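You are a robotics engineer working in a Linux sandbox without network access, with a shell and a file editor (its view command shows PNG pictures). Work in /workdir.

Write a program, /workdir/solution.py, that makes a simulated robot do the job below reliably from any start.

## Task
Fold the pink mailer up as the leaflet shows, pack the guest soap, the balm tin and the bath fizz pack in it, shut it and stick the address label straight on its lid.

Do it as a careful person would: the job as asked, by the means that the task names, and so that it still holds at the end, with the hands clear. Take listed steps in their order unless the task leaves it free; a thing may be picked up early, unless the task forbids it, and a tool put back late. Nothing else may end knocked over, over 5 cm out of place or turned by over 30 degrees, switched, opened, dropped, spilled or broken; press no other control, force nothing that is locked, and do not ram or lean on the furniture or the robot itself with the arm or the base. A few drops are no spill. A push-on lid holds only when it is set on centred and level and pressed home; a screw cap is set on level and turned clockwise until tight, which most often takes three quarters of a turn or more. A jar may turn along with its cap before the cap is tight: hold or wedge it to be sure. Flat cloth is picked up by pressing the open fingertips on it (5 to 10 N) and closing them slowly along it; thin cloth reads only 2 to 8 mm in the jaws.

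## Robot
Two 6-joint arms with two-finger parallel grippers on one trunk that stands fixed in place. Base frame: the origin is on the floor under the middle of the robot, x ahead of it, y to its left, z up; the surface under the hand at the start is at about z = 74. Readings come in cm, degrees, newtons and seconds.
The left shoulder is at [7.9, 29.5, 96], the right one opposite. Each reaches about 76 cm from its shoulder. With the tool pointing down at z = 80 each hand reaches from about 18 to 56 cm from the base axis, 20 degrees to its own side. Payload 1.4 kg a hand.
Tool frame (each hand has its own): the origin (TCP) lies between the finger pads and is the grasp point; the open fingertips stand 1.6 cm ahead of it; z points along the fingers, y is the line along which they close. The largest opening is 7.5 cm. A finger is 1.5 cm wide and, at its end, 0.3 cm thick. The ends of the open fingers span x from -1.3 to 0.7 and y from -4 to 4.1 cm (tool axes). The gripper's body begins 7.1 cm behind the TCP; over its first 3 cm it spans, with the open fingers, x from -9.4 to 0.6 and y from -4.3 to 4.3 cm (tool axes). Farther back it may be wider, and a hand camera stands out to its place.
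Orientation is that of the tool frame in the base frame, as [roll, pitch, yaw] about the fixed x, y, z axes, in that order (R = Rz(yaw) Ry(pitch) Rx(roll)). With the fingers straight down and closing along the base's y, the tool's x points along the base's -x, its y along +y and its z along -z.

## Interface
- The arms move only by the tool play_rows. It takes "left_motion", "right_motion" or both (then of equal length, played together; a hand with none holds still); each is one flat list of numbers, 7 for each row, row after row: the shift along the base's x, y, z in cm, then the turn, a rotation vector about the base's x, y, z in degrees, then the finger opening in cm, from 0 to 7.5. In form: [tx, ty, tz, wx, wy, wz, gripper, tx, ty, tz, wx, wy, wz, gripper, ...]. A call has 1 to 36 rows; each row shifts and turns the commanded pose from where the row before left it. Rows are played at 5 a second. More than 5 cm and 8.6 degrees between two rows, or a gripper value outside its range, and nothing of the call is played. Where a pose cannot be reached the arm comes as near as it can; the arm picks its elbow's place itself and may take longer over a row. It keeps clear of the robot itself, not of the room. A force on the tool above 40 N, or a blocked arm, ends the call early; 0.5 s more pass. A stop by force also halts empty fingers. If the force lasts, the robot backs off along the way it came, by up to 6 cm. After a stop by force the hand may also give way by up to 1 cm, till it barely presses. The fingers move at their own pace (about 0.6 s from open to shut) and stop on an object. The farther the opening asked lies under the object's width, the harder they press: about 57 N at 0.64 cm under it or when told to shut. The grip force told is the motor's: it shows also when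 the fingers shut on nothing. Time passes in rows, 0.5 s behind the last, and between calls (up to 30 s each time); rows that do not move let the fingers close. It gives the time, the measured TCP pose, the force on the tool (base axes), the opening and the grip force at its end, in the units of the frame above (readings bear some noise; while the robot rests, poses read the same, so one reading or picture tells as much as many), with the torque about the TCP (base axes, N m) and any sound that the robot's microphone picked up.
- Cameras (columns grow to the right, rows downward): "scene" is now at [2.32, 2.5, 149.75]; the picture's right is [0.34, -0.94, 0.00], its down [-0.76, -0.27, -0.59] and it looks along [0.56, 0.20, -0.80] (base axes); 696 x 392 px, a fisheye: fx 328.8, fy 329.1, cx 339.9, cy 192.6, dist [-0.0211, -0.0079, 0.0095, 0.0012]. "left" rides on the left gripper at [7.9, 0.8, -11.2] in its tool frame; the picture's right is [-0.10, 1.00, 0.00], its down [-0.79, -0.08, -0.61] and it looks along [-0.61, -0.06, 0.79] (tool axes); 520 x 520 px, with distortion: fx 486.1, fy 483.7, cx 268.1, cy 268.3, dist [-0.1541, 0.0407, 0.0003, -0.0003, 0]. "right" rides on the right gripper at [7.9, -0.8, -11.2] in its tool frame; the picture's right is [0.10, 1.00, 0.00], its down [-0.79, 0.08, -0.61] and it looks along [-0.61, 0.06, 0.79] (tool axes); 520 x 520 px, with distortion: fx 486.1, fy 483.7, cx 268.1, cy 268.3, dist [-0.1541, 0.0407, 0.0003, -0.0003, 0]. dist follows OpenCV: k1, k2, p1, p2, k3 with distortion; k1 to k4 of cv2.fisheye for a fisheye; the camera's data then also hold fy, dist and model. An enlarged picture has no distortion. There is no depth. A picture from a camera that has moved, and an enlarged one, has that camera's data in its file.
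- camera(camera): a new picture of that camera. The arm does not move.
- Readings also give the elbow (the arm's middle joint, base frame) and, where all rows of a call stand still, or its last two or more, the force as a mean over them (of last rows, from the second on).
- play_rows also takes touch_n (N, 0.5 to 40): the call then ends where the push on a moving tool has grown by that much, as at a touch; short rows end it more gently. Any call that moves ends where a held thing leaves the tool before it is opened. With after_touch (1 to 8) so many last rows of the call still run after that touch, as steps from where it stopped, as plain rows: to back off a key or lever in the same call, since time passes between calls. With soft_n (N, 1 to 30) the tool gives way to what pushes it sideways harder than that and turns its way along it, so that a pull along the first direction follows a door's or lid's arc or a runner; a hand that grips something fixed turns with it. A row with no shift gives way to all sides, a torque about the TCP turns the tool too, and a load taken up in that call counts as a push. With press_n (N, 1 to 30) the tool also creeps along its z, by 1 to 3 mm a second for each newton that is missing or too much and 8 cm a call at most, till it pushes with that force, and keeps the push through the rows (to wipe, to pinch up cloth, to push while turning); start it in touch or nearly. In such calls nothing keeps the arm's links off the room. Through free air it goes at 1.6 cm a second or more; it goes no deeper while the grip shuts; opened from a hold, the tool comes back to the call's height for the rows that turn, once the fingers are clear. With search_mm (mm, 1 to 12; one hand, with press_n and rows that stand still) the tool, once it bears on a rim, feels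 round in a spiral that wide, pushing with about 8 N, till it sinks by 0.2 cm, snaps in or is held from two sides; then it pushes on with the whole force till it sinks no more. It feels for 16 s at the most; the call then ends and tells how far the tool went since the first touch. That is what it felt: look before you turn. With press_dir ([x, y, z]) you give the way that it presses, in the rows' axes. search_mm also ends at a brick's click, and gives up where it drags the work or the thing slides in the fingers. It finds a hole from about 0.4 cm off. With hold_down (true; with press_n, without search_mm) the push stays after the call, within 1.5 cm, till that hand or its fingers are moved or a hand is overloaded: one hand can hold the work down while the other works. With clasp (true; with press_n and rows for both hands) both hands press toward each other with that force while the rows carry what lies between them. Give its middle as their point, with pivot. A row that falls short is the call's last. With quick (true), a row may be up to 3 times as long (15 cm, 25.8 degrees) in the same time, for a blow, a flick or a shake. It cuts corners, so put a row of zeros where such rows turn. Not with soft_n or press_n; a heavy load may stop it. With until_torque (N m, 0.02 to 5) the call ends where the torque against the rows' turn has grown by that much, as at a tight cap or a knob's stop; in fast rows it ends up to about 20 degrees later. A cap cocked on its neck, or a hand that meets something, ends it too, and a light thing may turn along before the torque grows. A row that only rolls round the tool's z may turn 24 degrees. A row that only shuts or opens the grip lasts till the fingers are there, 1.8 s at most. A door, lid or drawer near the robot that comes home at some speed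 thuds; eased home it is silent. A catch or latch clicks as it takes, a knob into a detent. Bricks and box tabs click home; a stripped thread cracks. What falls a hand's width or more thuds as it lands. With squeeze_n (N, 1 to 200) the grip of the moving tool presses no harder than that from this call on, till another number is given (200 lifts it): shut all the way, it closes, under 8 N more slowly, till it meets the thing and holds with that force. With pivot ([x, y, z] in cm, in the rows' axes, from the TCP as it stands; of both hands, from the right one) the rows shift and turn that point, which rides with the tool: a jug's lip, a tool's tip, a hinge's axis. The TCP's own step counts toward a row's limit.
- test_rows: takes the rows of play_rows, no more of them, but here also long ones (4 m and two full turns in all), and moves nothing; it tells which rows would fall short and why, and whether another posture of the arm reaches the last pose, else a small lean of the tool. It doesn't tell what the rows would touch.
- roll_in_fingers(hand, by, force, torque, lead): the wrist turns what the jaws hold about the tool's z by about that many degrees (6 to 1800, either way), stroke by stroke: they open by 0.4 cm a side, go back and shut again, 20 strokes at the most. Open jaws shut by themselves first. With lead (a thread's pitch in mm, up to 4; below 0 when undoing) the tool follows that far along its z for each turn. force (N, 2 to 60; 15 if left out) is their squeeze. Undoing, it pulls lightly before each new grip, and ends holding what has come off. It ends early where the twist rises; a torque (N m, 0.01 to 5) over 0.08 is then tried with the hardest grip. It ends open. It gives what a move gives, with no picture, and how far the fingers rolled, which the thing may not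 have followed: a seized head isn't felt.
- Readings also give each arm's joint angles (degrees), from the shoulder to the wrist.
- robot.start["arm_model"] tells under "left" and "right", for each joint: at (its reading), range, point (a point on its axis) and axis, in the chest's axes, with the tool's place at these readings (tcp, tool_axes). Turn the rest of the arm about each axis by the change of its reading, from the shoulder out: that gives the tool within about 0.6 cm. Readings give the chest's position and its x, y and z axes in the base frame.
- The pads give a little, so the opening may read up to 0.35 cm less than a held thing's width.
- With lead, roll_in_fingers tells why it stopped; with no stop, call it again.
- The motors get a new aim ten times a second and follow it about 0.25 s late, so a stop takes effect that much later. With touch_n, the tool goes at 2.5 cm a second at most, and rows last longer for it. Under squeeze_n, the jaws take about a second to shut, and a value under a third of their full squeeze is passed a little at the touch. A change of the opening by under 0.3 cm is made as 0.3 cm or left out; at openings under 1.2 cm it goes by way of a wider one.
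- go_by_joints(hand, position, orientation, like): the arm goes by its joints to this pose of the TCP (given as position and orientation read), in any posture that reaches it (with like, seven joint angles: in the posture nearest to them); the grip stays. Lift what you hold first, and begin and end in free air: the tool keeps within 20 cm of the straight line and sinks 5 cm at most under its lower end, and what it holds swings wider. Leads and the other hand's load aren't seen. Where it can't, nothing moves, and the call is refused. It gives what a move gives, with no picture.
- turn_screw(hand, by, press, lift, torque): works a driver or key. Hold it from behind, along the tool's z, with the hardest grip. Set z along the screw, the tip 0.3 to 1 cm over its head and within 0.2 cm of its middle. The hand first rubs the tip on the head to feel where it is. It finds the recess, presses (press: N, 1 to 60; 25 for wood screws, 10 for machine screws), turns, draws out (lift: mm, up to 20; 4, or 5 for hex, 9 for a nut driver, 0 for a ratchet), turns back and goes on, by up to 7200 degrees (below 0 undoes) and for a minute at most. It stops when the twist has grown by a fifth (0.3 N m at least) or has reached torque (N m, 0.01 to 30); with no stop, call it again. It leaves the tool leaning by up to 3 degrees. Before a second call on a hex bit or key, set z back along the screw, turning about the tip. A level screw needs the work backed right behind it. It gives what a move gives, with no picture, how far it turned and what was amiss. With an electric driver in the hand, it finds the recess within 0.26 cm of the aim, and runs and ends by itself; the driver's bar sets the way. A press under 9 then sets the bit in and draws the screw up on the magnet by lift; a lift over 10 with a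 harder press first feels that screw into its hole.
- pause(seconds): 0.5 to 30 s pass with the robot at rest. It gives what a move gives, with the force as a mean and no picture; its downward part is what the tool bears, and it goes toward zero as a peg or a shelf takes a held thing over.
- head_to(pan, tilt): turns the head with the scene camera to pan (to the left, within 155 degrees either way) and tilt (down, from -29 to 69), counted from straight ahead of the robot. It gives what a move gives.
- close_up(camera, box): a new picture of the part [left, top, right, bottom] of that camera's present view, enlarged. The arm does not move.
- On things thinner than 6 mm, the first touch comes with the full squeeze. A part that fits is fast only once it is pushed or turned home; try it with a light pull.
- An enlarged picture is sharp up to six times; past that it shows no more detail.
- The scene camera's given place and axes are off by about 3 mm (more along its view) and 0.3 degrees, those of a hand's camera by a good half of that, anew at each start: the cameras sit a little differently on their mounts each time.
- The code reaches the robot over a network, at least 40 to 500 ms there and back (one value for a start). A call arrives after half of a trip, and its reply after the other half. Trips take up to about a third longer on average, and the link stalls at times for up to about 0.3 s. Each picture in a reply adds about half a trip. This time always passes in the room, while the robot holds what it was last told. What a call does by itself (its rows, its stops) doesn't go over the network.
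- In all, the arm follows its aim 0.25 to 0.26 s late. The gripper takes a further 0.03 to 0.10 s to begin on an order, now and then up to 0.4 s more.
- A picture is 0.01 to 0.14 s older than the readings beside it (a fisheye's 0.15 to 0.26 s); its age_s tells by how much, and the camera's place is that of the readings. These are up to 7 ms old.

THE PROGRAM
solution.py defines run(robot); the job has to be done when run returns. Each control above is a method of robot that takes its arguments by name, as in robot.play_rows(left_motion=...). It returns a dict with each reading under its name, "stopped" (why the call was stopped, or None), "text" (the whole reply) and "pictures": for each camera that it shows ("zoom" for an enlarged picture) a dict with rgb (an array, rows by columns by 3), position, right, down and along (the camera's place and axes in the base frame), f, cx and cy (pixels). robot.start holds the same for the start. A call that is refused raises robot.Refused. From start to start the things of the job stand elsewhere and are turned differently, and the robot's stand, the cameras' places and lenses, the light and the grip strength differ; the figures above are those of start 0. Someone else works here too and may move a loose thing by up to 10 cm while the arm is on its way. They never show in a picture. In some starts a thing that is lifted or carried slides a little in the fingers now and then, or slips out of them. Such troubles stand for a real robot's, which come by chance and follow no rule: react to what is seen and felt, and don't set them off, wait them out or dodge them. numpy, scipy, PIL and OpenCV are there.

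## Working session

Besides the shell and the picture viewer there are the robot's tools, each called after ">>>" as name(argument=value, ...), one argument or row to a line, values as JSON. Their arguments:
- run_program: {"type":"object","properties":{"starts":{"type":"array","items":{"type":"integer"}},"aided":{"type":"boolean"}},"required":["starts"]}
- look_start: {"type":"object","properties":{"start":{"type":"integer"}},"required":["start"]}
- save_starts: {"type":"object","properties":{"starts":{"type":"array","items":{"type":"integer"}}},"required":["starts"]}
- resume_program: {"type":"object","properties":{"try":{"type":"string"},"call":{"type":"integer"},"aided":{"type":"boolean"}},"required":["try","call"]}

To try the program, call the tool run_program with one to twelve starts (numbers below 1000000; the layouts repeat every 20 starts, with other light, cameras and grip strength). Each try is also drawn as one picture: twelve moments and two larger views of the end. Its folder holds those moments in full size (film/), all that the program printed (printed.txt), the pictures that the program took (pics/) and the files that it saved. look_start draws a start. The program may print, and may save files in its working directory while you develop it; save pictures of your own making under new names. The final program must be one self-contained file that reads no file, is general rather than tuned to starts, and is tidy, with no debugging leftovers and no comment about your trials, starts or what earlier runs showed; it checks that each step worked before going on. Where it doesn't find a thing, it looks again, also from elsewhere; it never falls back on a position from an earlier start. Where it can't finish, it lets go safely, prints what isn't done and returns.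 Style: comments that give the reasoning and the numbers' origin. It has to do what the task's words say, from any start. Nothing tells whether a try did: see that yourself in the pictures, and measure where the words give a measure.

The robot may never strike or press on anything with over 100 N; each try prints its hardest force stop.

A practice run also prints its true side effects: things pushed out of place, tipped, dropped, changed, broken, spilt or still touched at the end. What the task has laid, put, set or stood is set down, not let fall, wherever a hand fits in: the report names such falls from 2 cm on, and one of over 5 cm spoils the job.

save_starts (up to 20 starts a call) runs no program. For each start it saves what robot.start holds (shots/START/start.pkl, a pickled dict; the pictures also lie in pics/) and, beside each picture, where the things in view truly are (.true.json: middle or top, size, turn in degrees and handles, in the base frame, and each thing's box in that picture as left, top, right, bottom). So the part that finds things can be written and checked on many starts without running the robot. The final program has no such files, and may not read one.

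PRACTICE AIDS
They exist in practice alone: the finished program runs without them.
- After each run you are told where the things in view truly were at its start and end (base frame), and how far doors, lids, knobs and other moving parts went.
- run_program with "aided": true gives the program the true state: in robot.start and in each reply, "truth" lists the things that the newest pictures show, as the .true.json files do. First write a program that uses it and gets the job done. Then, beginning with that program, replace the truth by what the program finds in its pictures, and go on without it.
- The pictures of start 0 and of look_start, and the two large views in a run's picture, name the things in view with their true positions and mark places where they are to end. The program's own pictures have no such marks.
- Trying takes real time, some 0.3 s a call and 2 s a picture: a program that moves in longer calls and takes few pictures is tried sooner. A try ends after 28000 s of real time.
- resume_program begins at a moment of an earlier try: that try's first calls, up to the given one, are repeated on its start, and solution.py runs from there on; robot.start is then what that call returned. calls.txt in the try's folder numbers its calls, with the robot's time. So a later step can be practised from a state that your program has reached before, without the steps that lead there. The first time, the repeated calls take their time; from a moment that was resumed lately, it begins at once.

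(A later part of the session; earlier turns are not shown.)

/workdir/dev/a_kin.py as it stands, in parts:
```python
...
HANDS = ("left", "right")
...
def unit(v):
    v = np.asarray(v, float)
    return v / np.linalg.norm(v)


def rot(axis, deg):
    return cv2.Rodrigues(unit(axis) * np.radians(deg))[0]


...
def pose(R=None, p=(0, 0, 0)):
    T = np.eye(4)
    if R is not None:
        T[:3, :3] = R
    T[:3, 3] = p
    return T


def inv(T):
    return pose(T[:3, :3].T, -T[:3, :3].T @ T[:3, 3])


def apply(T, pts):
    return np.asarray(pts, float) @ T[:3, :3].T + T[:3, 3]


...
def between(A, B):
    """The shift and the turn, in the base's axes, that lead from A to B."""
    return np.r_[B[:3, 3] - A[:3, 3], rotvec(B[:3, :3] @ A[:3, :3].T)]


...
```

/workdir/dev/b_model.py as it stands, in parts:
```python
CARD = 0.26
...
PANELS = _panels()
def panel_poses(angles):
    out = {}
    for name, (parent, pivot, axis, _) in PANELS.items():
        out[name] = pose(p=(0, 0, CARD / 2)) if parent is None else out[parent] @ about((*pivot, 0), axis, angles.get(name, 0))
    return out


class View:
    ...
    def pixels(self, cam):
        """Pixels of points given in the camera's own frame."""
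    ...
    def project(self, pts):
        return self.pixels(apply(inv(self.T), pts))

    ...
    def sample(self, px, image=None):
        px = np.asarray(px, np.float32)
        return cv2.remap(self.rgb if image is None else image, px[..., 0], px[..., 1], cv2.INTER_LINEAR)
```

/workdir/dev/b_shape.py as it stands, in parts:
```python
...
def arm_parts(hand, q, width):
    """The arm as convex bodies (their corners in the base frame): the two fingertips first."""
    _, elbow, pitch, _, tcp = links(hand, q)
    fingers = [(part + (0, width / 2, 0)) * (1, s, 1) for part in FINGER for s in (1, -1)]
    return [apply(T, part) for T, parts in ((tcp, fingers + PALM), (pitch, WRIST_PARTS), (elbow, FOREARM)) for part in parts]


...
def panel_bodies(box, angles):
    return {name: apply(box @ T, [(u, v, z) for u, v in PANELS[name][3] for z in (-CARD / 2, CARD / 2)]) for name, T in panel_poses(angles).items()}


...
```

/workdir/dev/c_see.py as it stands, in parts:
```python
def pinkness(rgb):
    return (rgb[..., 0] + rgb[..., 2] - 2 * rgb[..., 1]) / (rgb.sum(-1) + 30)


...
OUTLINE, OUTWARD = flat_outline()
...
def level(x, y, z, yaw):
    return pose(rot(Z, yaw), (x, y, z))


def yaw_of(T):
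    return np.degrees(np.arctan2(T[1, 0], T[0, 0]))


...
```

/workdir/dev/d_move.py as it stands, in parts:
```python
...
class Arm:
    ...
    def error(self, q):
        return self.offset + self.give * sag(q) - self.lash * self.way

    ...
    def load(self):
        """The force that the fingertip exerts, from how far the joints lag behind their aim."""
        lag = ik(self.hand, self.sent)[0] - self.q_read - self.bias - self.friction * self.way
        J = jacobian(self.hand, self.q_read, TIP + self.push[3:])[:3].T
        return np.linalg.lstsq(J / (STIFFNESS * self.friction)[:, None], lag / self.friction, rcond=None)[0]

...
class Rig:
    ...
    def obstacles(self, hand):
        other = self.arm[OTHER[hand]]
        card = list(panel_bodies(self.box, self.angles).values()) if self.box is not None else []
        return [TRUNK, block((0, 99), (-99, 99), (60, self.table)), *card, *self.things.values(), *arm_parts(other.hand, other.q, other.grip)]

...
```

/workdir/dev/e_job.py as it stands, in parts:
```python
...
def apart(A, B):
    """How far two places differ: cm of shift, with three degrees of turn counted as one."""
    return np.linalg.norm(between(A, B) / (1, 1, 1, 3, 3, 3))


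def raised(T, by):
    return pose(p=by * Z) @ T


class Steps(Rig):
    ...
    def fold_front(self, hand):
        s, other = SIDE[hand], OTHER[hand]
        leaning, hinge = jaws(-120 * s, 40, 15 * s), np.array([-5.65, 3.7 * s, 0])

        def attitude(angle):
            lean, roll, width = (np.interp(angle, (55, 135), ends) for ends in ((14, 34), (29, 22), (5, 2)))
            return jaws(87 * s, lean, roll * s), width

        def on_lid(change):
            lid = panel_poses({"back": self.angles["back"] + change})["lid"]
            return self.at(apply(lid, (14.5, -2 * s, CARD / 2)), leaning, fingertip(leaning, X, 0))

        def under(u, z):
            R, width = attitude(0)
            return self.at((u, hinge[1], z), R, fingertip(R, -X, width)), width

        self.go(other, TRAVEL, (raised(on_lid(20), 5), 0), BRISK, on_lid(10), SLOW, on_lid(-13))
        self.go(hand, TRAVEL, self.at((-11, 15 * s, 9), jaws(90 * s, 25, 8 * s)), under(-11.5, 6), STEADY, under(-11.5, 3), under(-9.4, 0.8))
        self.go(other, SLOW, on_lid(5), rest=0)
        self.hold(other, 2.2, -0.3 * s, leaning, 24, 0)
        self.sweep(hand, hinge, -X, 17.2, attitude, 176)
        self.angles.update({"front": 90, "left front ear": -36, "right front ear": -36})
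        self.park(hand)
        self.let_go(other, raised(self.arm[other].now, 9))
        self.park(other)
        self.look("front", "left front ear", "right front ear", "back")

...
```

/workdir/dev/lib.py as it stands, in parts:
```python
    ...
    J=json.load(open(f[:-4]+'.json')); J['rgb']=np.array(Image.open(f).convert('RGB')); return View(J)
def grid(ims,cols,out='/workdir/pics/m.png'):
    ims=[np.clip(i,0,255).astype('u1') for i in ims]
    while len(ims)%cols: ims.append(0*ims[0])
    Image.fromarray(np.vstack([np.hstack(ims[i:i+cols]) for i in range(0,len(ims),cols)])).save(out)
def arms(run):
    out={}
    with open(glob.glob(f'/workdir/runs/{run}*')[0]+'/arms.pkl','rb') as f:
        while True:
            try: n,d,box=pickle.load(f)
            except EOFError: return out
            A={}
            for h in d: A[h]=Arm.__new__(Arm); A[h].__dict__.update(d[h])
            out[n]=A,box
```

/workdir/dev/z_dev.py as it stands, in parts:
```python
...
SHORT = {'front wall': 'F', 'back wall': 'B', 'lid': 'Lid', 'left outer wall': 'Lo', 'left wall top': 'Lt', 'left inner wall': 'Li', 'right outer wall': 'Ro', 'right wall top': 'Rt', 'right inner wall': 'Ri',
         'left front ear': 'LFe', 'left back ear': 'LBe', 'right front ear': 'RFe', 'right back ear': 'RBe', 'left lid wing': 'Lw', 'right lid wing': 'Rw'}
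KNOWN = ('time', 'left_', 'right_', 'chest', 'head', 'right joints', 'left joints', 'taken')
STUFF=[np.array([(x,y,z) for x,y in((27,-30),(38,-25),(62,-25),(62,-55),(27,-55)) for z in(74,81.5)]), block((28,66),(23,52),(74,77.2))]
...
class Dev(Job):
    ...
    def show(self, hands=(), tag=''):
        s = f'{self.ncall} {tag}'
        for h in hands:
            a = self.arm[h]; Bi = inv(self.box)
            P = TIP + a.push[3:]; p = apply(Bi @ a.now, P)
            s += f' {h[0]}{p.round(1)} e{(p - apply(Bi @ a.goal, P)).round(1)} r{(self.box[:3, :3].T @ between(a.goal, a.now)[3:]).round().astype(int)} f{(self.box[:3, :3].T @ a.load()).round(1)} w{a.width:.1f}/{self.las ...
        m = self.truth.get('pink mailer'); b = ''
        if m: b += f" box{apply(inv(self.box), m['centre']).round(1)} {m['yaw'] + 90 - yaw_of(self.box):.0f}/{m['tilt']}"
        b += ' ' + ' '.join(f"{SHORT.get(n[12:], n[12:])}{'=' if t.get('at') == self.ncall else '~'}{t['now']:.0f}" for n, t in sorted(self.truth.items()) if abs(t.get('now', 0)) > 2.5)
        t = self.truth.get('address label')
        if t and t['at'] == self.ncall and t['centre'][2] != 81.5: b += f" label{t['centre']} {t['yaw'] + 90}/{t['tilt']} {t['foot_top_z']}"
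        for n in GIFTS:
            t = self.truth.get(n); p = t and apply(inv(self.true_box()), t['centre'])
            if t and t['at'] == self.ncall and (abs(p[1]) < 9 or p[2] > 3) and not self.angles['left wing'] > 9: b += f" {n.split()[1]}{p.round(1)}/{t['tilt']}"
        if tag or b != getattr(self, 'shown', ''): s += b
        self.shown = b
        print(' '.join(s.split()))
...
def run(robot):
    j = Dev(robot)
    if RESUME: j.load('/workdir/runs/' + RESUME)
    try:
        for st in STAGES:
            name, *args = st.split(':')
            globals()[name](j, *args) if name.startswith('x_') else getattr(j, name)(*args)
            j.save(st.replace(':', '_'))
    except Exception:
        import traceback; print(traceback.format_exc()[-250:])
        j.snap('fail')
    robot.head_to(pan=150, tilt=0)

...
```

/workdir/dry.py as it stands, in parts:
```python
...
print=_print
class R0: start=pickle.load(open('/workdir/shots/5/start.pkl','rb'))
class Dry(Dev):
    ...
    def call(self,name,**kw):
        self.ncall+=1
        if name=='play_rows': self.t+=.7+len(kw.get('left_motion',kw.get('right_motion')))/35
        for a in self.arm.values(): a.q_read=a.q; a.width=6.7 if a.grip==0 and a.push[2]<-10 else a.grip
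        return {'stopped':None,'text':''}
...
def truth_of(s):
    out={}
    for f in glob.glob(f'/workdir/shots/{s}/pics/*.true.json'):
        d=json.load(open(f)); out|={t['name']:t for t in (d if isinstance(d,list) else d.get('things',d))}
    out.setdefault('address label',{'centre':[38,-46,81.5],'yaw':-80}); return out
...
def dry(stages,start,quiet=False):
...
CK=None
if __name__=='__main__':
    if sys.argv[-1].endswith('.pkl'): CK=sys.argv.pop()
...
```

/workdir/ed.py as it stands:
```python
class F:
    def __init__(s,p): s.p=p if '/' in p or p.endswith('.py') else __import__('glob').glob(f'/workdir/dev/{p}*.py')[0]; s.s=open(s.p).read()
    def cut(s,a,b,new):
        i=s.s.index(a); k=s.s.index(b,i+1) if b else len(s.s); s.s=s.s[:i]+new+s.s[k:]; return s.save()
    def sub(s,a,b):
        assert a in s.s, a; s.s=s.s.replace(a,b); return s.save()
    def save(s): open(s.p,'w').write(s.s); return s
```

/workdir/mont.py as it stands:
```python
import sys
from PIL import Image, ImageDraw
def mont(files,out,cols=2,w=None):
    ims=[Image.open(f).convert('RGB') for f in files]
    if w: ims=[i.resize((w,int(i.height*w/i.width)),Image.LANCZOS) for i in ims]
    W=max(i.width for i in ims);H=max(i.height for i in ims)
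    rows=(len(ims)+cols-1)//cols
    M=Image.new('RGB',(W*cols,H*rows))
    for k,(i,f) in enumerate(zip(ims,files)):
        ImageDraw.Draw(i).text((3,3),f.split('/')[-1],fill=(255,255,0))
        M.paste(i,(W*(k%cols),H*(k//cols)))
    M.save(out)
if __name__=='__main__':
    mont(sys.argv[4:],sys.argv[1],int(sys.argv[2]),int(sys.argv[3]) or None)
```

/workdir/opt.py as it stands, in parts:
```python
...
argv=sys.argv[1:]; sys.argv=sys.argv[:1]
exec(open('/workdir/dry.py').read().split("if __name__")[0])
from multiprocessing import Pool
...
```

```bash
cd /workdir
python3 - <<'E'
from ed import F
F('z_').sub("KNOWN = ('time',","KNOWN = ('stops so far', 'time',").sub("print(traceback.format_exc()[-250:])","print(*traceback.format_exc().splitlines()[-4::3])")
F('f_').sub("""        card = list(panel_bodies(self.box, self.angles).values())
        things,""","""        self.clicks += 1
        card = list(panel_bodies(self.box, self.angles).values())
        things,""")
F('/workdir/dry.py').sub("self.ncall+=1\n","self.ncall+=1; self.clicks+=1\n")
E
cat > data.py <<'E'
"""offline data: exec(open('data.py').read())"""
import sys,glob
_argv=sys.argv; sys.argv=['x']; exec(open('/workdir/dry.py').read().split("if __name__")[0]); sys.argv=_argv
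from PIL import Image, ImageDraw
def load_view(f):
    d=json.load(open(f[:-4]+'.json')); d['rgb']=np.array(Image.open(f).convert('RGB')); return View(d)
def pname(n): return n[12:].replace(' wall','').replace('lid wing','wing').replace(' flap','')
def looks(run):
    """(picture, job with arms, true box, true angles, fresh angle names) for each look of a run"""
    d=f'/workdir/runs/{run}'
    j=Dry(R0); j.load(sorted(glob.glob(d+'/ck_*.pkl'),key=os.path.getmtime)[-1])
    arms=[]
    with open(d+'/arms.pkl','rb') as f:
        try:
            while 1: arms.append(pickle.load(f))
        except EOFError: pass
    tr={n:t for n,p,t in map(json.loads,open(d+'/truths.jsonl'))}
    LONG={v:pname('pink mailer '+k) for k,v in SHORT.items()}
    for l in open(d+'/log.txt'):
        m=re.match(r'(\d+) @\S* (\d+) ',l)
        if not m: continue
        n=int(m[1]); t={x['name']:x for x in tr.get(n) or []}
        a=[x for x in arms if x[0]<n]
        if 'pink mailer' not in t or not a: continue
        for h in HANDS: j.arm[h].__dict__.update(a[-1][1][h])
        ang=dict.fromkeys(PANELS,0.)
        for k,v in re.findall(r'(tuck flap|\w+)[=~](-?\d+)',l): ang[LONG.get(k,'tuck')]=float(v)
        fresh=[pname(k) for k,x in t.items() if 'now' in x]
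        ang|={pname(k):x['now'] for k,x in t.items() if 'now' in x}
        v=load_view(glob.glob(f'{d}/pics/{m[2]}_zoom.png')[0]); v.T=v.T@j.scene_mount
        b=t['pink mailer']; j.truth=t
        yield m[2],v,j,level(*b['centre'][:2],j.table,b['yaw']+90),ang,fresh
def sheet(ims,cols,w,out='/workdir/pics/m.png'):
    ims=[Image.fromarray(np.clip(i,0,255).astype(np.uint8)).convert('RGB') for i in ims]
    h=int(w*ims[0].size[1]/ims[0].size[0]); o=Image.new('RGB',(cols*w,-(-len(ims)//cols)*h))
    for k,i in enumerate(ims): o.paste(i.resize((w,h),Image.LANCZOS),(k%cols*w,k//cols*h))
    o.save(out)
E
cat > /tmp/a.py <<'E'
exec(open('/workdir/data.py').read())
def chroma(c): c=np.log(np.asarray(c,float)+8); return np.stack([c[...,0]-c[...,1],c[...,2]-c[...,1]],-1)
for s in range(20):
    st=pickle.load(open(f'/workdir/shots/{s}/start.pkl','rb')); v=View(st['pictures']['scene']); tr=truth_of(s); t=tr['pink mailer']
    B=level(*t['centre'][:2],74,t['yaw']+90)
    def col(P):
        c=v.sample(v.project(P)[None])[0]; c=c[c.mean(1)>np.percentile(c.mean(1),50)-1]; return np.median(c,0)
    pink=col(apply(B,OUTLINE-2*OUTWARD)); wood=col(apply(B,OUTLINE+2*OUTWARD))
    print(s,wood.astype(int),pink.astype(int),chroma(wood),chroma(pink)-chroma(wood))
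n,v,*_=next(looks('099_start5')); print(v.rgb.shape,v.f)
E
python3 /tmp/a.py
```

```text
0 [200 194 170] [220 191 196] [ 0.03 -0.12] [0.11 0.15]
1 [212 195 172] [227 189 191] [ 0.08 -0.12] [0.1  0.13]
2 [196 185 165] [211 181 183] [ 0.06 -0.11] [0.09 0.12]
3 [200 185 157] [223 187 188] [ 0.07 -0.16] [0.1  0.16]
4 [200 186 161] [224 190 195] [ 0.07 -0.13] [0.09 0.16]
5 [236 216 181] [254 215 212] [ 0.08 -0.17] [0.08 0.15]
6 [195 185 165] [220 191 200] [ 0.05 -0.11] [0.08 0.15]
7 [189 168 139] [211 166 166] [ 0.11 -0.18] [0.11 0.18]
8 [201 181 155] [222 177 179] [ 0.1  -0.15] [0.11 0.16]
9 [202 180 144] [227 183 174] [ 0.11 -0.21] [0.1  0.17]
10 [202 187 162] [220 183 186] [ 0.08 -0.13] [0.1  0.15]
11 [202 188 160] [230 192 197] [ 0.07 -0.15] [0.1  0.18]
12 [202 178 145] [227 178 176] [ 0.12 -0.19] [0.11 0.18]
13 [223 211 178] [242 208 201] [ 0.05 -0.16] [0.09 0.13]
14 [196 179 153] [230 191 196] [ 0.08 -0.15] [0.1  0.18]
15 [210 193 169] [229 191 191] [ 0.08 -0.13] [0.1  0.13]
16 [209 190 165] [229 189 189] [ 0.09 -0.13] [0.09 0.13]
17 [213 201 174] [233 199 199] [ 0.05 -0.14] [0.09 0.14]
18 [179 160 132] [203 165 163] [ 0.1  -0.18] [0.1  0.17]
19 [208 185 155] [230 183 182] [ 0.12 -0.17] [0.1  0.16]
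(696, 696, 3) [1469.6 1469.6]
```

```bash
cd /workdir && cat >> dev/c_see.py <<'E'


def cut_edges(name):
    """The sides of a panel that are no creases, as strips of the card's thickness, and the ways they face."""
    corners = np.array([(u, v, 0) for u, v in PANELS[name][3]], float)
    creases = [((*pivot, 0), axis) for other, (parent, pivot, axis, _) in PANELS.items() if parent and name in (other, parent)]
    strips, facing = [], []
    for a, b in zip(corners, np.roll(corners, -1, 0)):
        if not any(abs(np.cross(np.array([a, b]) - pivot, axis)).max() < 0.25 for pivot, axis in creases):
            out = unit(np.cross(b - a, Z))
            strips.append(np.array([a, b, b, a]) + np.outer((1, 1, -1, -1), CARD / 2 * Z))
            facing.append(out * np.sign(out @ (a - corners.mean(0))))
    return corners, np.reshape(strips, (-1, 4, 3)), np.reshape(facing, (-1, 3))


SHAPES = {name: cut_edges(name) for name in PANELS}


def fill(image, px, value):
    cv2.fillPoly(image, [np.round(16 * np.clip(px, -1e4, 1e4)).astype(np.int32)], value, shift=4)


def shadow(view, bodies):
    """The pixels that convex bodies cover."""
    mask = np.zeros(view.rgb.shape[:2], np.uint8)
    for body in bodies:
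        fill(mask, cv2.convexHull(view.project(body).astype(np.float32)), 1)
    return mask


def climb(score, x, steps, rounds=4):
    """The nearest summit of a score, sought along one number after the other with ever shorter steps."""
    x, best = np.array(x, float), score(x)
    for scale in 0.5 ** np.arange(rounds):
        before = -np.inf
        while best > before:
            before = best
            for step in scale * np.r_[np.diag(steps), -np.diag(steps)]:
                while (trial := score(x + step)) > best:
                    x, best = x + step, trial
    return x, best


class Likeness:
    """How well a drawing of the mailer matches a picture. Its faces are pink; its cut edges show the flutes as a fine, hard pattern."""

    def __init__(self, view, wood, hiding):
        self.view = view.halved()
        grey, square = np.log(cv2.GaussianBlur(view.rgb[..., 1], (0, 0), 0.7) + 15), np.ones((7, 7))
        rough = cv2.morphologyEx(grey, cv2.MORPH_CLOSE, square) - cv2.morphologyEx(grey, cv2.MORPH_OPEN, square)
        free = 1 - cv2.dilate(shadow(self.view, hiding), square)
        self.face = np.clip((pinkness(self.view.rgb) - pinkness(wood) - 0.045) / 0.03, -1, 1).astype(np.float32) * free
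        self.edge = np.clip(halved(rough) / 0.15 - 1.5, -1, 4) * free

    def drawing(self, box, angles):
        """1 on faces and 2 on cut edges; the higher panels cover the lower."""
        image = np.zeros(self.face.shape, np.uint8)
        poses, seen = panel_poses(angles), inv(self.view.T) @ box
        for name in sorted(PANELS, key=lambda name: apply(poses[name], SHAPES[name][0])[:, 2].mean()):
            (corners, strips, facing), T = SHAPES[name], seen @ poses[name]
            fill(image, self.view.pixels(apply(T, corners)), 1)
            for strip in self.view.pixels(apply(T, strips[facing @ unit(inv(T)[:3, 3]) > 0.55])):
                fill(image, strip, 2)
        return image

    def score(self, box, angles):
        image = self.drawing(box, angles)
        return self.face[image == 1].sum() + self.edge[image == 2].sum()

    def placed(self, box, angles):
        """The best match anywhere in the picture."""
        found = [box]
        for turn in range(-40, 41, 8):
            turned = box @ pose(rot(Z, turn))
            overlap = cv2.matchTemplate(np.pad(self.face, 90), (self.drawing(turned, angles) > 0).astype(np.float32), cv2.TM_CCORR)
            turned[:3, 3] = self.view.on_level(self.view.project(box[:3, 3]) + cv2.minMaxLoc(overlap)[3] - 90, box[2, 3])
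            found.append(turned)
        return max(found, key=lambda place: self.score(place, angles))

    def fit(self, box, angles, loose):
        """The mailer's place and the angles of the loose panels."""
        def state(x):
            return box @ level(x[0], x[1], 0, x[2]), angles | dict(zip(loose, x[3:]))

        def score(x):
            return self.score(*state(x))

        box, x = self.placed(box, angles), np.r_[0., 0, 0, [angles[name] for name in loose]]
        for _ in range(2):
            for k, name in enumerate(loose, 3):
                x = max([x] + [np.r_[x[:k], angle, x[k + 1:]] for angle in range(-60 * ("front ear" in name), 121, 4)], key=score)
            x, _ = climb(score, x, [0.4, 0.4, 2] + [4] * len(loose))
        return state(x)
E
python3 - <<'E'
from ed import F
F('b_model').sub('''    def inside(self''','''    def on_level(self, px, z):
        """Where the ray through a pixel of an enlarged picture, which has no distortion, meets the height z."""
        ray = self.T[:3, :3] @ np.r_[(px - self.c) / self.f, 1]
        return self.T[:3, 3] + ray * (z - self.T[2, 3]) / ray[2]

    def halved(self):
        view = copy.copy(self)
        view.rgb, view.f, view.c = halved(self.rgb), self.f / 2, self.c / 2 - 0.25
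        return view

    def inside(self''').sub('class View:','''def halved(image):
    return cv2.resize(image, None, fx=0.5, fy=0.5, interpolation=cv2.INTER_AREA)


class View:''')
F('a_').sub('import re\n','import copy\nimport re\n')
E
cat > tlook.py <<'E'
exec(open('/workdir/data.py').read())
rng=np.random.default_rng(0); ims=[]
for run in sys.argv[1:]:
    prev=dict.fromkeys(PANELS,0.); E=[]; out=[]; t0=time.time(); fix=None
    for n,v,j,B,ang,fresh in looks(run):
        wood=np.median(j.scene.sample(j.scene.project(np.array([[(x,y,74) for x in range(28,56,2) for y in (-30,-26,26,30)]])))[0],0)
        loose=[k for k in PANELS if abs(ang[k]-prev[k])>3]; prior=dict(ang); prior.update({k:ang[k]+rng.normal()*10 for k in loose}); prev=ang
        L=Likeness(v,wood,[p for h,a in j.arm.items() for p in arm_parts(h,a.q_read+a.error(a.q_read),a.width)])
        b,a=L.fit(B@level(*rng.normal(size=2)*2,0,rng.normal()*8),prior,loose)
        e=np.r_[b[:2,3]-B[:2,3],yaw_of(b)-yaw_of(B)]; E.append(e)
        bad=[f"{k}:{ang[k]:.0f}>{a[k]:.0f}" for k in loose if abs(a[k]-ang[k])>4]
        if bad or np.linalg.norm((e-E[0])/(1,1,4))>.45:
            out.append(f'  {n} {e.round(1)} '+' '.join(bad))
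            im=L.view.rgb.copy(); d=L.drawing(b,a); im[cv2.morphologyEx(d,cv2.MORPH_GRADIENT,np.ones((2,2)))>0]=(0,0,255); ims.append(im)
    E=np.array(E); print(run,len(E),'mean',E.mean(0),'sd',E.std(0),'fix',j.fix[:2],f'{(time.time()-t0)/len(E):.1f}s'); [print(o) for o in out]
if ims: sheet(ims[:8],4,340)
E
python3 tlook.py 096_start0 099_start3 099_start5 099_start8
```

```text
096_start0 29 mean [ 0.34 -0.01  0.26] sd [0.2  0.08 0.47] fix [ 0.36 -0.06] 0.9s
  164 [ 0.4 -0.   0.3] front:80>64 right front ear:88>-0
  183 [0.2 0.1 0.2] left back ear:91>2
  201 [ 0.1 -0.1 -0.8] right top:51>41 right inner:61>72
  205 [0.5 0.2 0.4] left back ear:87>93 right outer:5>-4 right top:75>68 right inner:84>88 right front ear:84>96 right back ear:86>44
  223 [ 0.2  0.1 -0.3] left outer:90>105 left top:86>81 left back ear:90>83 right top:51>68 right inner:61>67
  226 [ 0.5 -0.2 -0.8] right front ear:78>24 right back ear:82>76
  229 [ 0.2  0.  -0. ] right inner:55>120
  270 [0.2 0.  0.5] right front ear:90>98
  272 [0.3 0.  0.4] right front ear:78>64
  278 [0.3 0.1 0.5] right front ear:83>-16
  292 [0.4 0.  0.5] right front ear:89>-28
  301 [1.  0.1 0.6] right front ear:94>-59
  310 [0.5 0.  1.1] left wing:48>42 right front ear:99>-58
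  320 [ 0.9 -0.1 -0.1] 
099_start3 15 mean [-0.88 -0.33 -1.43] sd [0.13 0.07 0.3 ] fix [-0.9  -0.42] 0.6s
  189 [-0.5 -0.2 -1.6] front:49>44
099_start5 12 mean [ 0.43 -0.16 -0.18] sd [0.06 0.04 0.32] fix [ 0.52 -0.2 ] 0.6s
  175 [ 0.5 -0.1 -0.2] front:81>64 left front ear:-39>1
099_start8 15 mean [ 0.33  0.15 -0.16] sd [0.08 0.05 0.23] fix [0.47 0.21] 0.6s
```

```bash
cd /workdir && cat > /tmp/a.py <<'E'
exec(open('/workdir/data.py').read())
ims=[]
for n,v,j,B,ang,fresh in looks('096_start0'):
    if n not in('164','229'): continue
    wood=np.median(j.scene.sample(j.scene.project(np.array([[(x,y,74) for x in range(28,56,2) for y in (-30,-26,26,30)]])))[0],0)
    L=Likeness(v,wood,[]); b,a=L.fit(B,ang,[])
    d=L.drawing(b,a); im=L.view.rgb.copy(); im[d==2]=(0,0,255); im[cv2.morphologyEx((d>0).astype(np.uint8),cv2.MORPH_GRADIENT,np.ones((2,2)))>0]=(0,255,0)
    ims+=[im,L.face*127+127,(L.edge+1)*50]
    print([int(L.score(b,a|{'front':f})-L.score(b,a)) for f in range(56,100,4)])
sheet(ims,3,420)
E
python3 /tmp/a.py
```

```text
[-2705, -2064, -1432, -1810, -2306, -1964, 0, -1897, -2078, -2174, -2082]
[-3225, -2715, -2066, -1971, -2528, -2285, -2209, -1917, -808, -1021, -1984]
```

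View /workdir/pics/m.png

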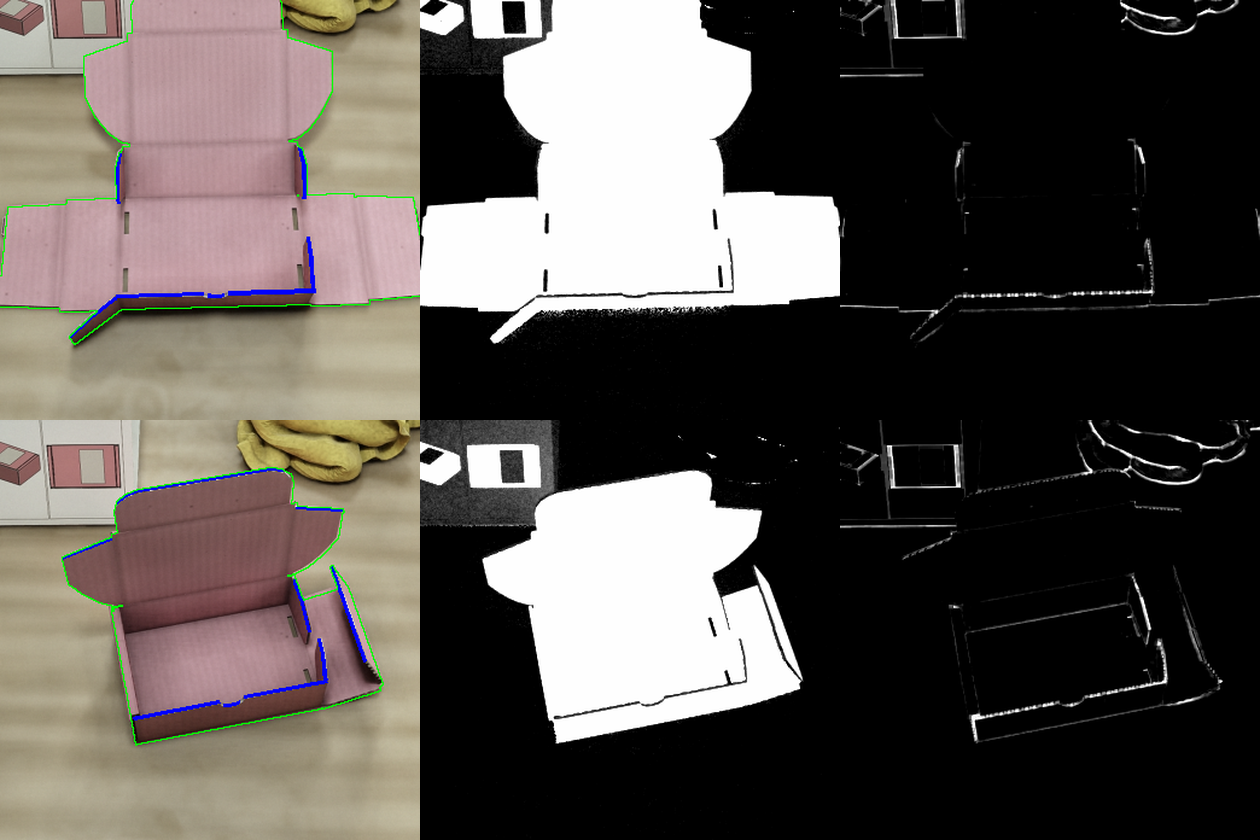

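```bash
cd /workdir && python3 - <<'E'
from ed import F
F('c_').cut("        self.face = np.clip((pinkness","\n    def drawing",'''        pink = np.clip((pinkness(self.view.rgb) - pinkness(wood) - 0.05) / 0.03, -1, 1).astype(np.float32)
        closed = cv2.morphologyEx(pink, cv2.MORPH_CLOSE, square[:5, :5])
        self.face = pink * free
        self.edge = cv2.GaussianBlur(np.clip(halved(rough) / 0.2 - 0.4, 0, 3) + closed - pink - 1, (0, 0), 0.7) * free
''').sub('121, 4)], key=score)','121, 2)], key=score)').sub("            return self.score(*state(x))\n","            return self.score(*state(x)) - 0.5 * abs(x[3:] - expected).sum()\n").sub("""        box, x = self.placed(box, angles), np.r_[0., 0, 0, [angles[name] for name in loose]]
""","""        expected = np.array([angles[name] for name in loose])
        box, x = self.placed(box, angles), np.r_[0., 0, 0, expected]
""")
E
export OMP_NUM_THREADS=1; (python3 tlook.py 099_start3 099_start5 099_start8 099_start7 099_start12 > /tmp/o1 &  python3 tlook.py 099_start13 099_start18 096_start0 098_start0 > /tmp/o2; wait); cat /tmp/o1 /tmp/o2 | cut -c1-150; ls runs/*/truths.jsonl | head -3
```

```text
099_start3 15 mean [-0.9  -0.34 -1.42] sd [0.09 0.08 0.32] fix [-0.9  -0.42] 0.5s
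099_start5 12 mean [ 0.42 -0.17 -0.13] sd [0.05 0.04 0.32] fix [ 0.52 -0.2 ] 0.7s
099_start8 15 mean [ 0.34  0.13 -0.22] sd [0.09 0.04 0.22] fix [0.47 0.21] 0.6s
  165 [ 0.6  0.1 -0.1] front:40>36
099_start7 10 mean [ 0.52 -0.04  0.33] sd [0.13 0.04 0.34] fix [ 0.53 -0.09] 0.7s
099_start12 10 mean [-0.37  0.05  0.14] sd [0.06 0.04 0.24] fix [-0.4   0.03] 0.6s
099_start13 13 mean [-0.16 -0.5   0.1 ] sd [0.09 0.02 0.33] fix [-0.09 -0.53] 0.7s
  142 [-0.1 -0.5  0.2] back:36>32
099_start18 10 mean [ 0.51  0.12 -0.13] sd [0.04 0.04 0.33] fix [0.53 0.09] 0.7s
096_start0 29 mean [0.61 0.04 0.17] sd [1.17 0.22 0.48] fix [ 0.36 -0.06] 0.8s
  201 [0.5 0.2 0.6] right top:51>58 right inner:61>65
  205 [ 0.4  0.4 -0.1] right outer:5>1 right inner:84>76 right front ear:84>95
  223 [0.2 0.  0.1] left top:86>72 right top:51>27 right inner:61>66
  226 [ 0.5 -0.3 -0.8] right front ear:78>96
  229 [ 0.2 -0.  -0.1] right top:44>37 right inner:55>62
  270 [0.2 0.  0.4] right front ear:90>103
  272 [0.3 0.1 0.2] right front ear:78>65
  278 [6.6 1.1 0.9] lid:4>22 left wing:47>66 right front ear:83>77
  292 [0.4 0.1 0.8] right front ear:89>76
  301 [1.  0.1 0.4] right front ear:94>117
  310 [ 1.1  0.1 -0.5] 
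  320 [ 1.  -0.1  0.3] 
  321 [ 0.9 -0.  -1.1] 
098_start0 4 mean [0.1  0.1  0.16] sd [0.15 0.08 0.78] fix [ 0.36 -0.06] 1.3s
  184 [-0.   0.   1.2] left front ear:89>84 left back ear:92>82
  205 [-0.1  0.2 -0.8] right outer:90>72 right top:82>73 right inner:97>66
  228 [ 0.2  0.1 -0.4] left outer:90>94 left inner:94>123
runs/005_start17/truths.jsonl
runs/006_start17/truths.jsonl
runs/007_start17/truths.jsonl
```

```bash
cd /workdir && python3 - <<'E'
from ed import F
F('c_').sub('''        """The best match anywhere in the picture."""
        found = [box]
''','''        """The best match anywhere in the picture; one that lies far from the expected place must be clearly better."""
        found = [box]
''').sub("key=lambda place: self.score(place, angles))","key=lambda place: self.score(place, angles) - 150 * min(8, apart(place, box)))").sub('def yaw_of(T):','''def apart(A, B):
    """How far two places differ: cm of shift, with three degrees of turn counted as one."""
    return np.linalg.norm(between(A, B) / (1, 1, 1, 3, 3, 3))


def yaw_of(T):''')
F('e_').cut('def apart(','def raised(','')
E
sed -i 's/prev=dict.fromkeys(PANELS,0.);/prev=None;/; s/loose=\[k for k in PANELS if abs(ang\[k\]-prev\[k\])>3\]/loose=[k for k in PANELS if abs(ang[k]-(prev or ang)[k])>3]/' tlook.py; python3 tlook.py 087_start11 092_start11 093_start11 094_start11 095_start11 2>&1 | cut -c1-150
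```

```text
/workdir/tlook.py:15: RuntimeWarning: Mean of empty slice.
  E=np.array(E); print(run,len(E),'mean',E.mean(0),'sd',E.std(0),'fix',j.fix[:2],f'{(time.time()-t0)/len(E):.1f}s'); [print(o) for o in out]
numpy/_core/_methods.py:144: RuntimeWarning: invalid va
  ret = ret.dtype.type(ret / rcount)
numpy/_core/_methods.py:222: RuntimeWarning: Degrees of
  ret = _var(a, axis=axis, dtype=dtype, out=out, ddof=ddof,
numpy/_core/_methods.py:180: RuntimeWarning: invalid va
  arrmean = um.true_divide(arrmean, div, out=arrmean,
numpy/_core/_methods.py:214: RuntimeWarning: invalid va
  ret = ret.dtype.type(ret / rcount)
Traceback (most recent call last):
  File "/workdir/tlook.py", line 15, in <module>
    E=np.array(E); print(run,len(E),'mean',E.mean(0),'sd',E.std(0),'fix',j.fix[:2],f'{(time.time()-t0)/len(E):.1f}s'); [print(o) for o in out]
                                                                         ^
NameError: name 'j' is not defined
```

View /workdir/pics/m.png

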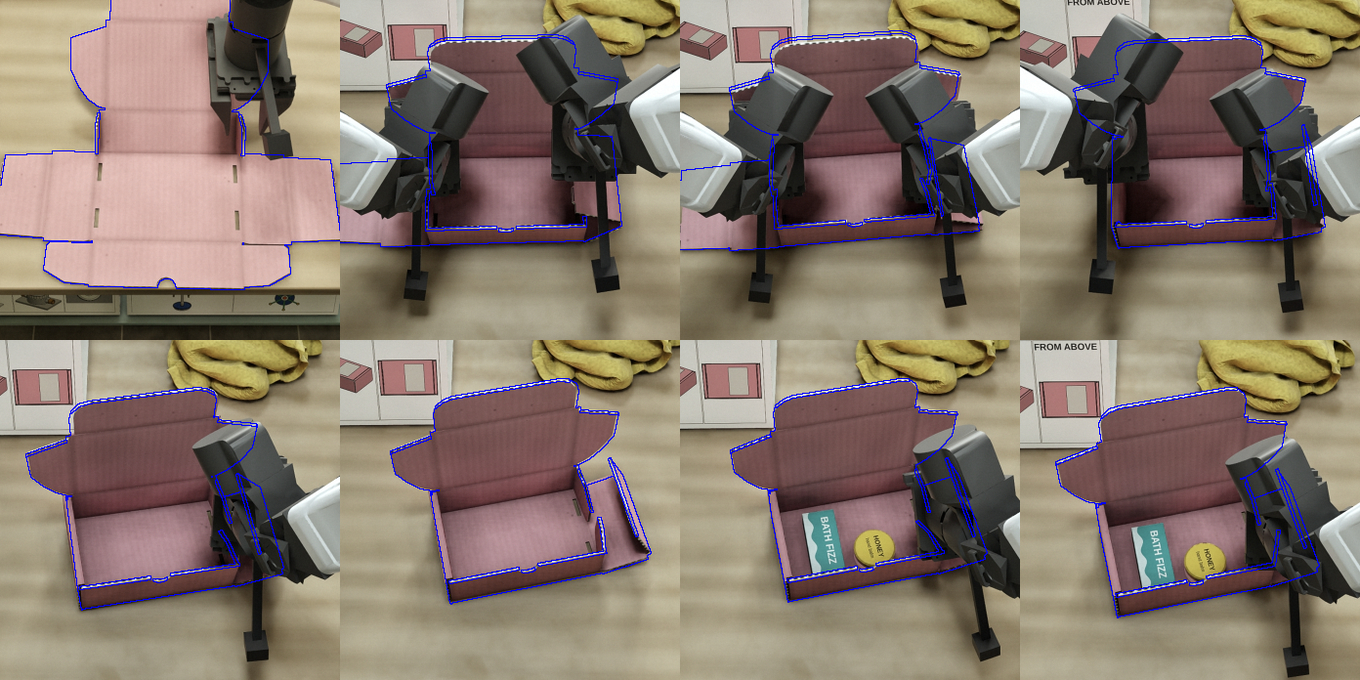

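```bash
cd /workdir
d=runs/096_start0/pics; ls $d | sed -n '43,54p;230,236p;241,247p;253,258p' | tr '\n' ' ' | head -c 0; python3 - <<'E'
import json
for r in ('096_start0','099_start5'):
    print([(n,p[:-4]) for n,p,t in map(json.loads,open(f'runs/{r}/truths.jsonl')) if 33<n<43 or 195<n<222])
print([(n,p[:-4]) for n,p,t in map(json.loads,open(f'runs/094_start11/truths.jsonl'))][:12])
E
```

```text
[(34, '044_scene'), (35, '045_zoom'), (36, '046_zoom'), (37, '047_zoom'), (38, '048_zoom'), (39, '049_zoom'), (40, '050_zoom'), (41, '051_zoom'), (42, '052_zoom'), (196, '230_zoom'), (198, '233_left'), (199, '234_zoom'), (203, '238_zoom'), (207, '243_zoom'), (209, '245_left'), (210, '246_zoom'), (214, '250_zoom'), (218, '255_zoom'), (220, '257_left'), (221, '258_zoom')]
[(34, '046_scene'), (35, '047_zoom'), (36, '048_zoom'), (37, '049_zoom'), (38, '050_zoom'), (39, '051_zoom'), (40, '052_zoom'), (41, '053_zoom'), (42, '054_zoom')]
[(287, '353_zoom'), (288, '354_zoom'), (291, '358_scene'), (293, '360_zoom'), (295, '362_zoom'), (297, '364_zoom'), (299, '366_zoom'), (301, '368_zoom'), (303, '370_zoom'), (305, '372_zoom'), (307, '374_zoom'), (309, '376_zoom')]
```

```bash
cd /workdir && a=runs/096_start0/pics; b=runs/099_start5/pics; python3 mont.py pics/m.png 4 340 $a/046_zoom.png $a/047_zoom.png $a/048_zoom.png $b/050_zoom.png $b/052_zoom.png $b/054_zoom.png $a/052_zoom.png $b/048_zoom.png $a/233_left.png $a/245_left.png $a/257_left.png $(ls runs/09[0-5]*/pics/*_right.png | tail -1)
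```

```text
(no output)
```

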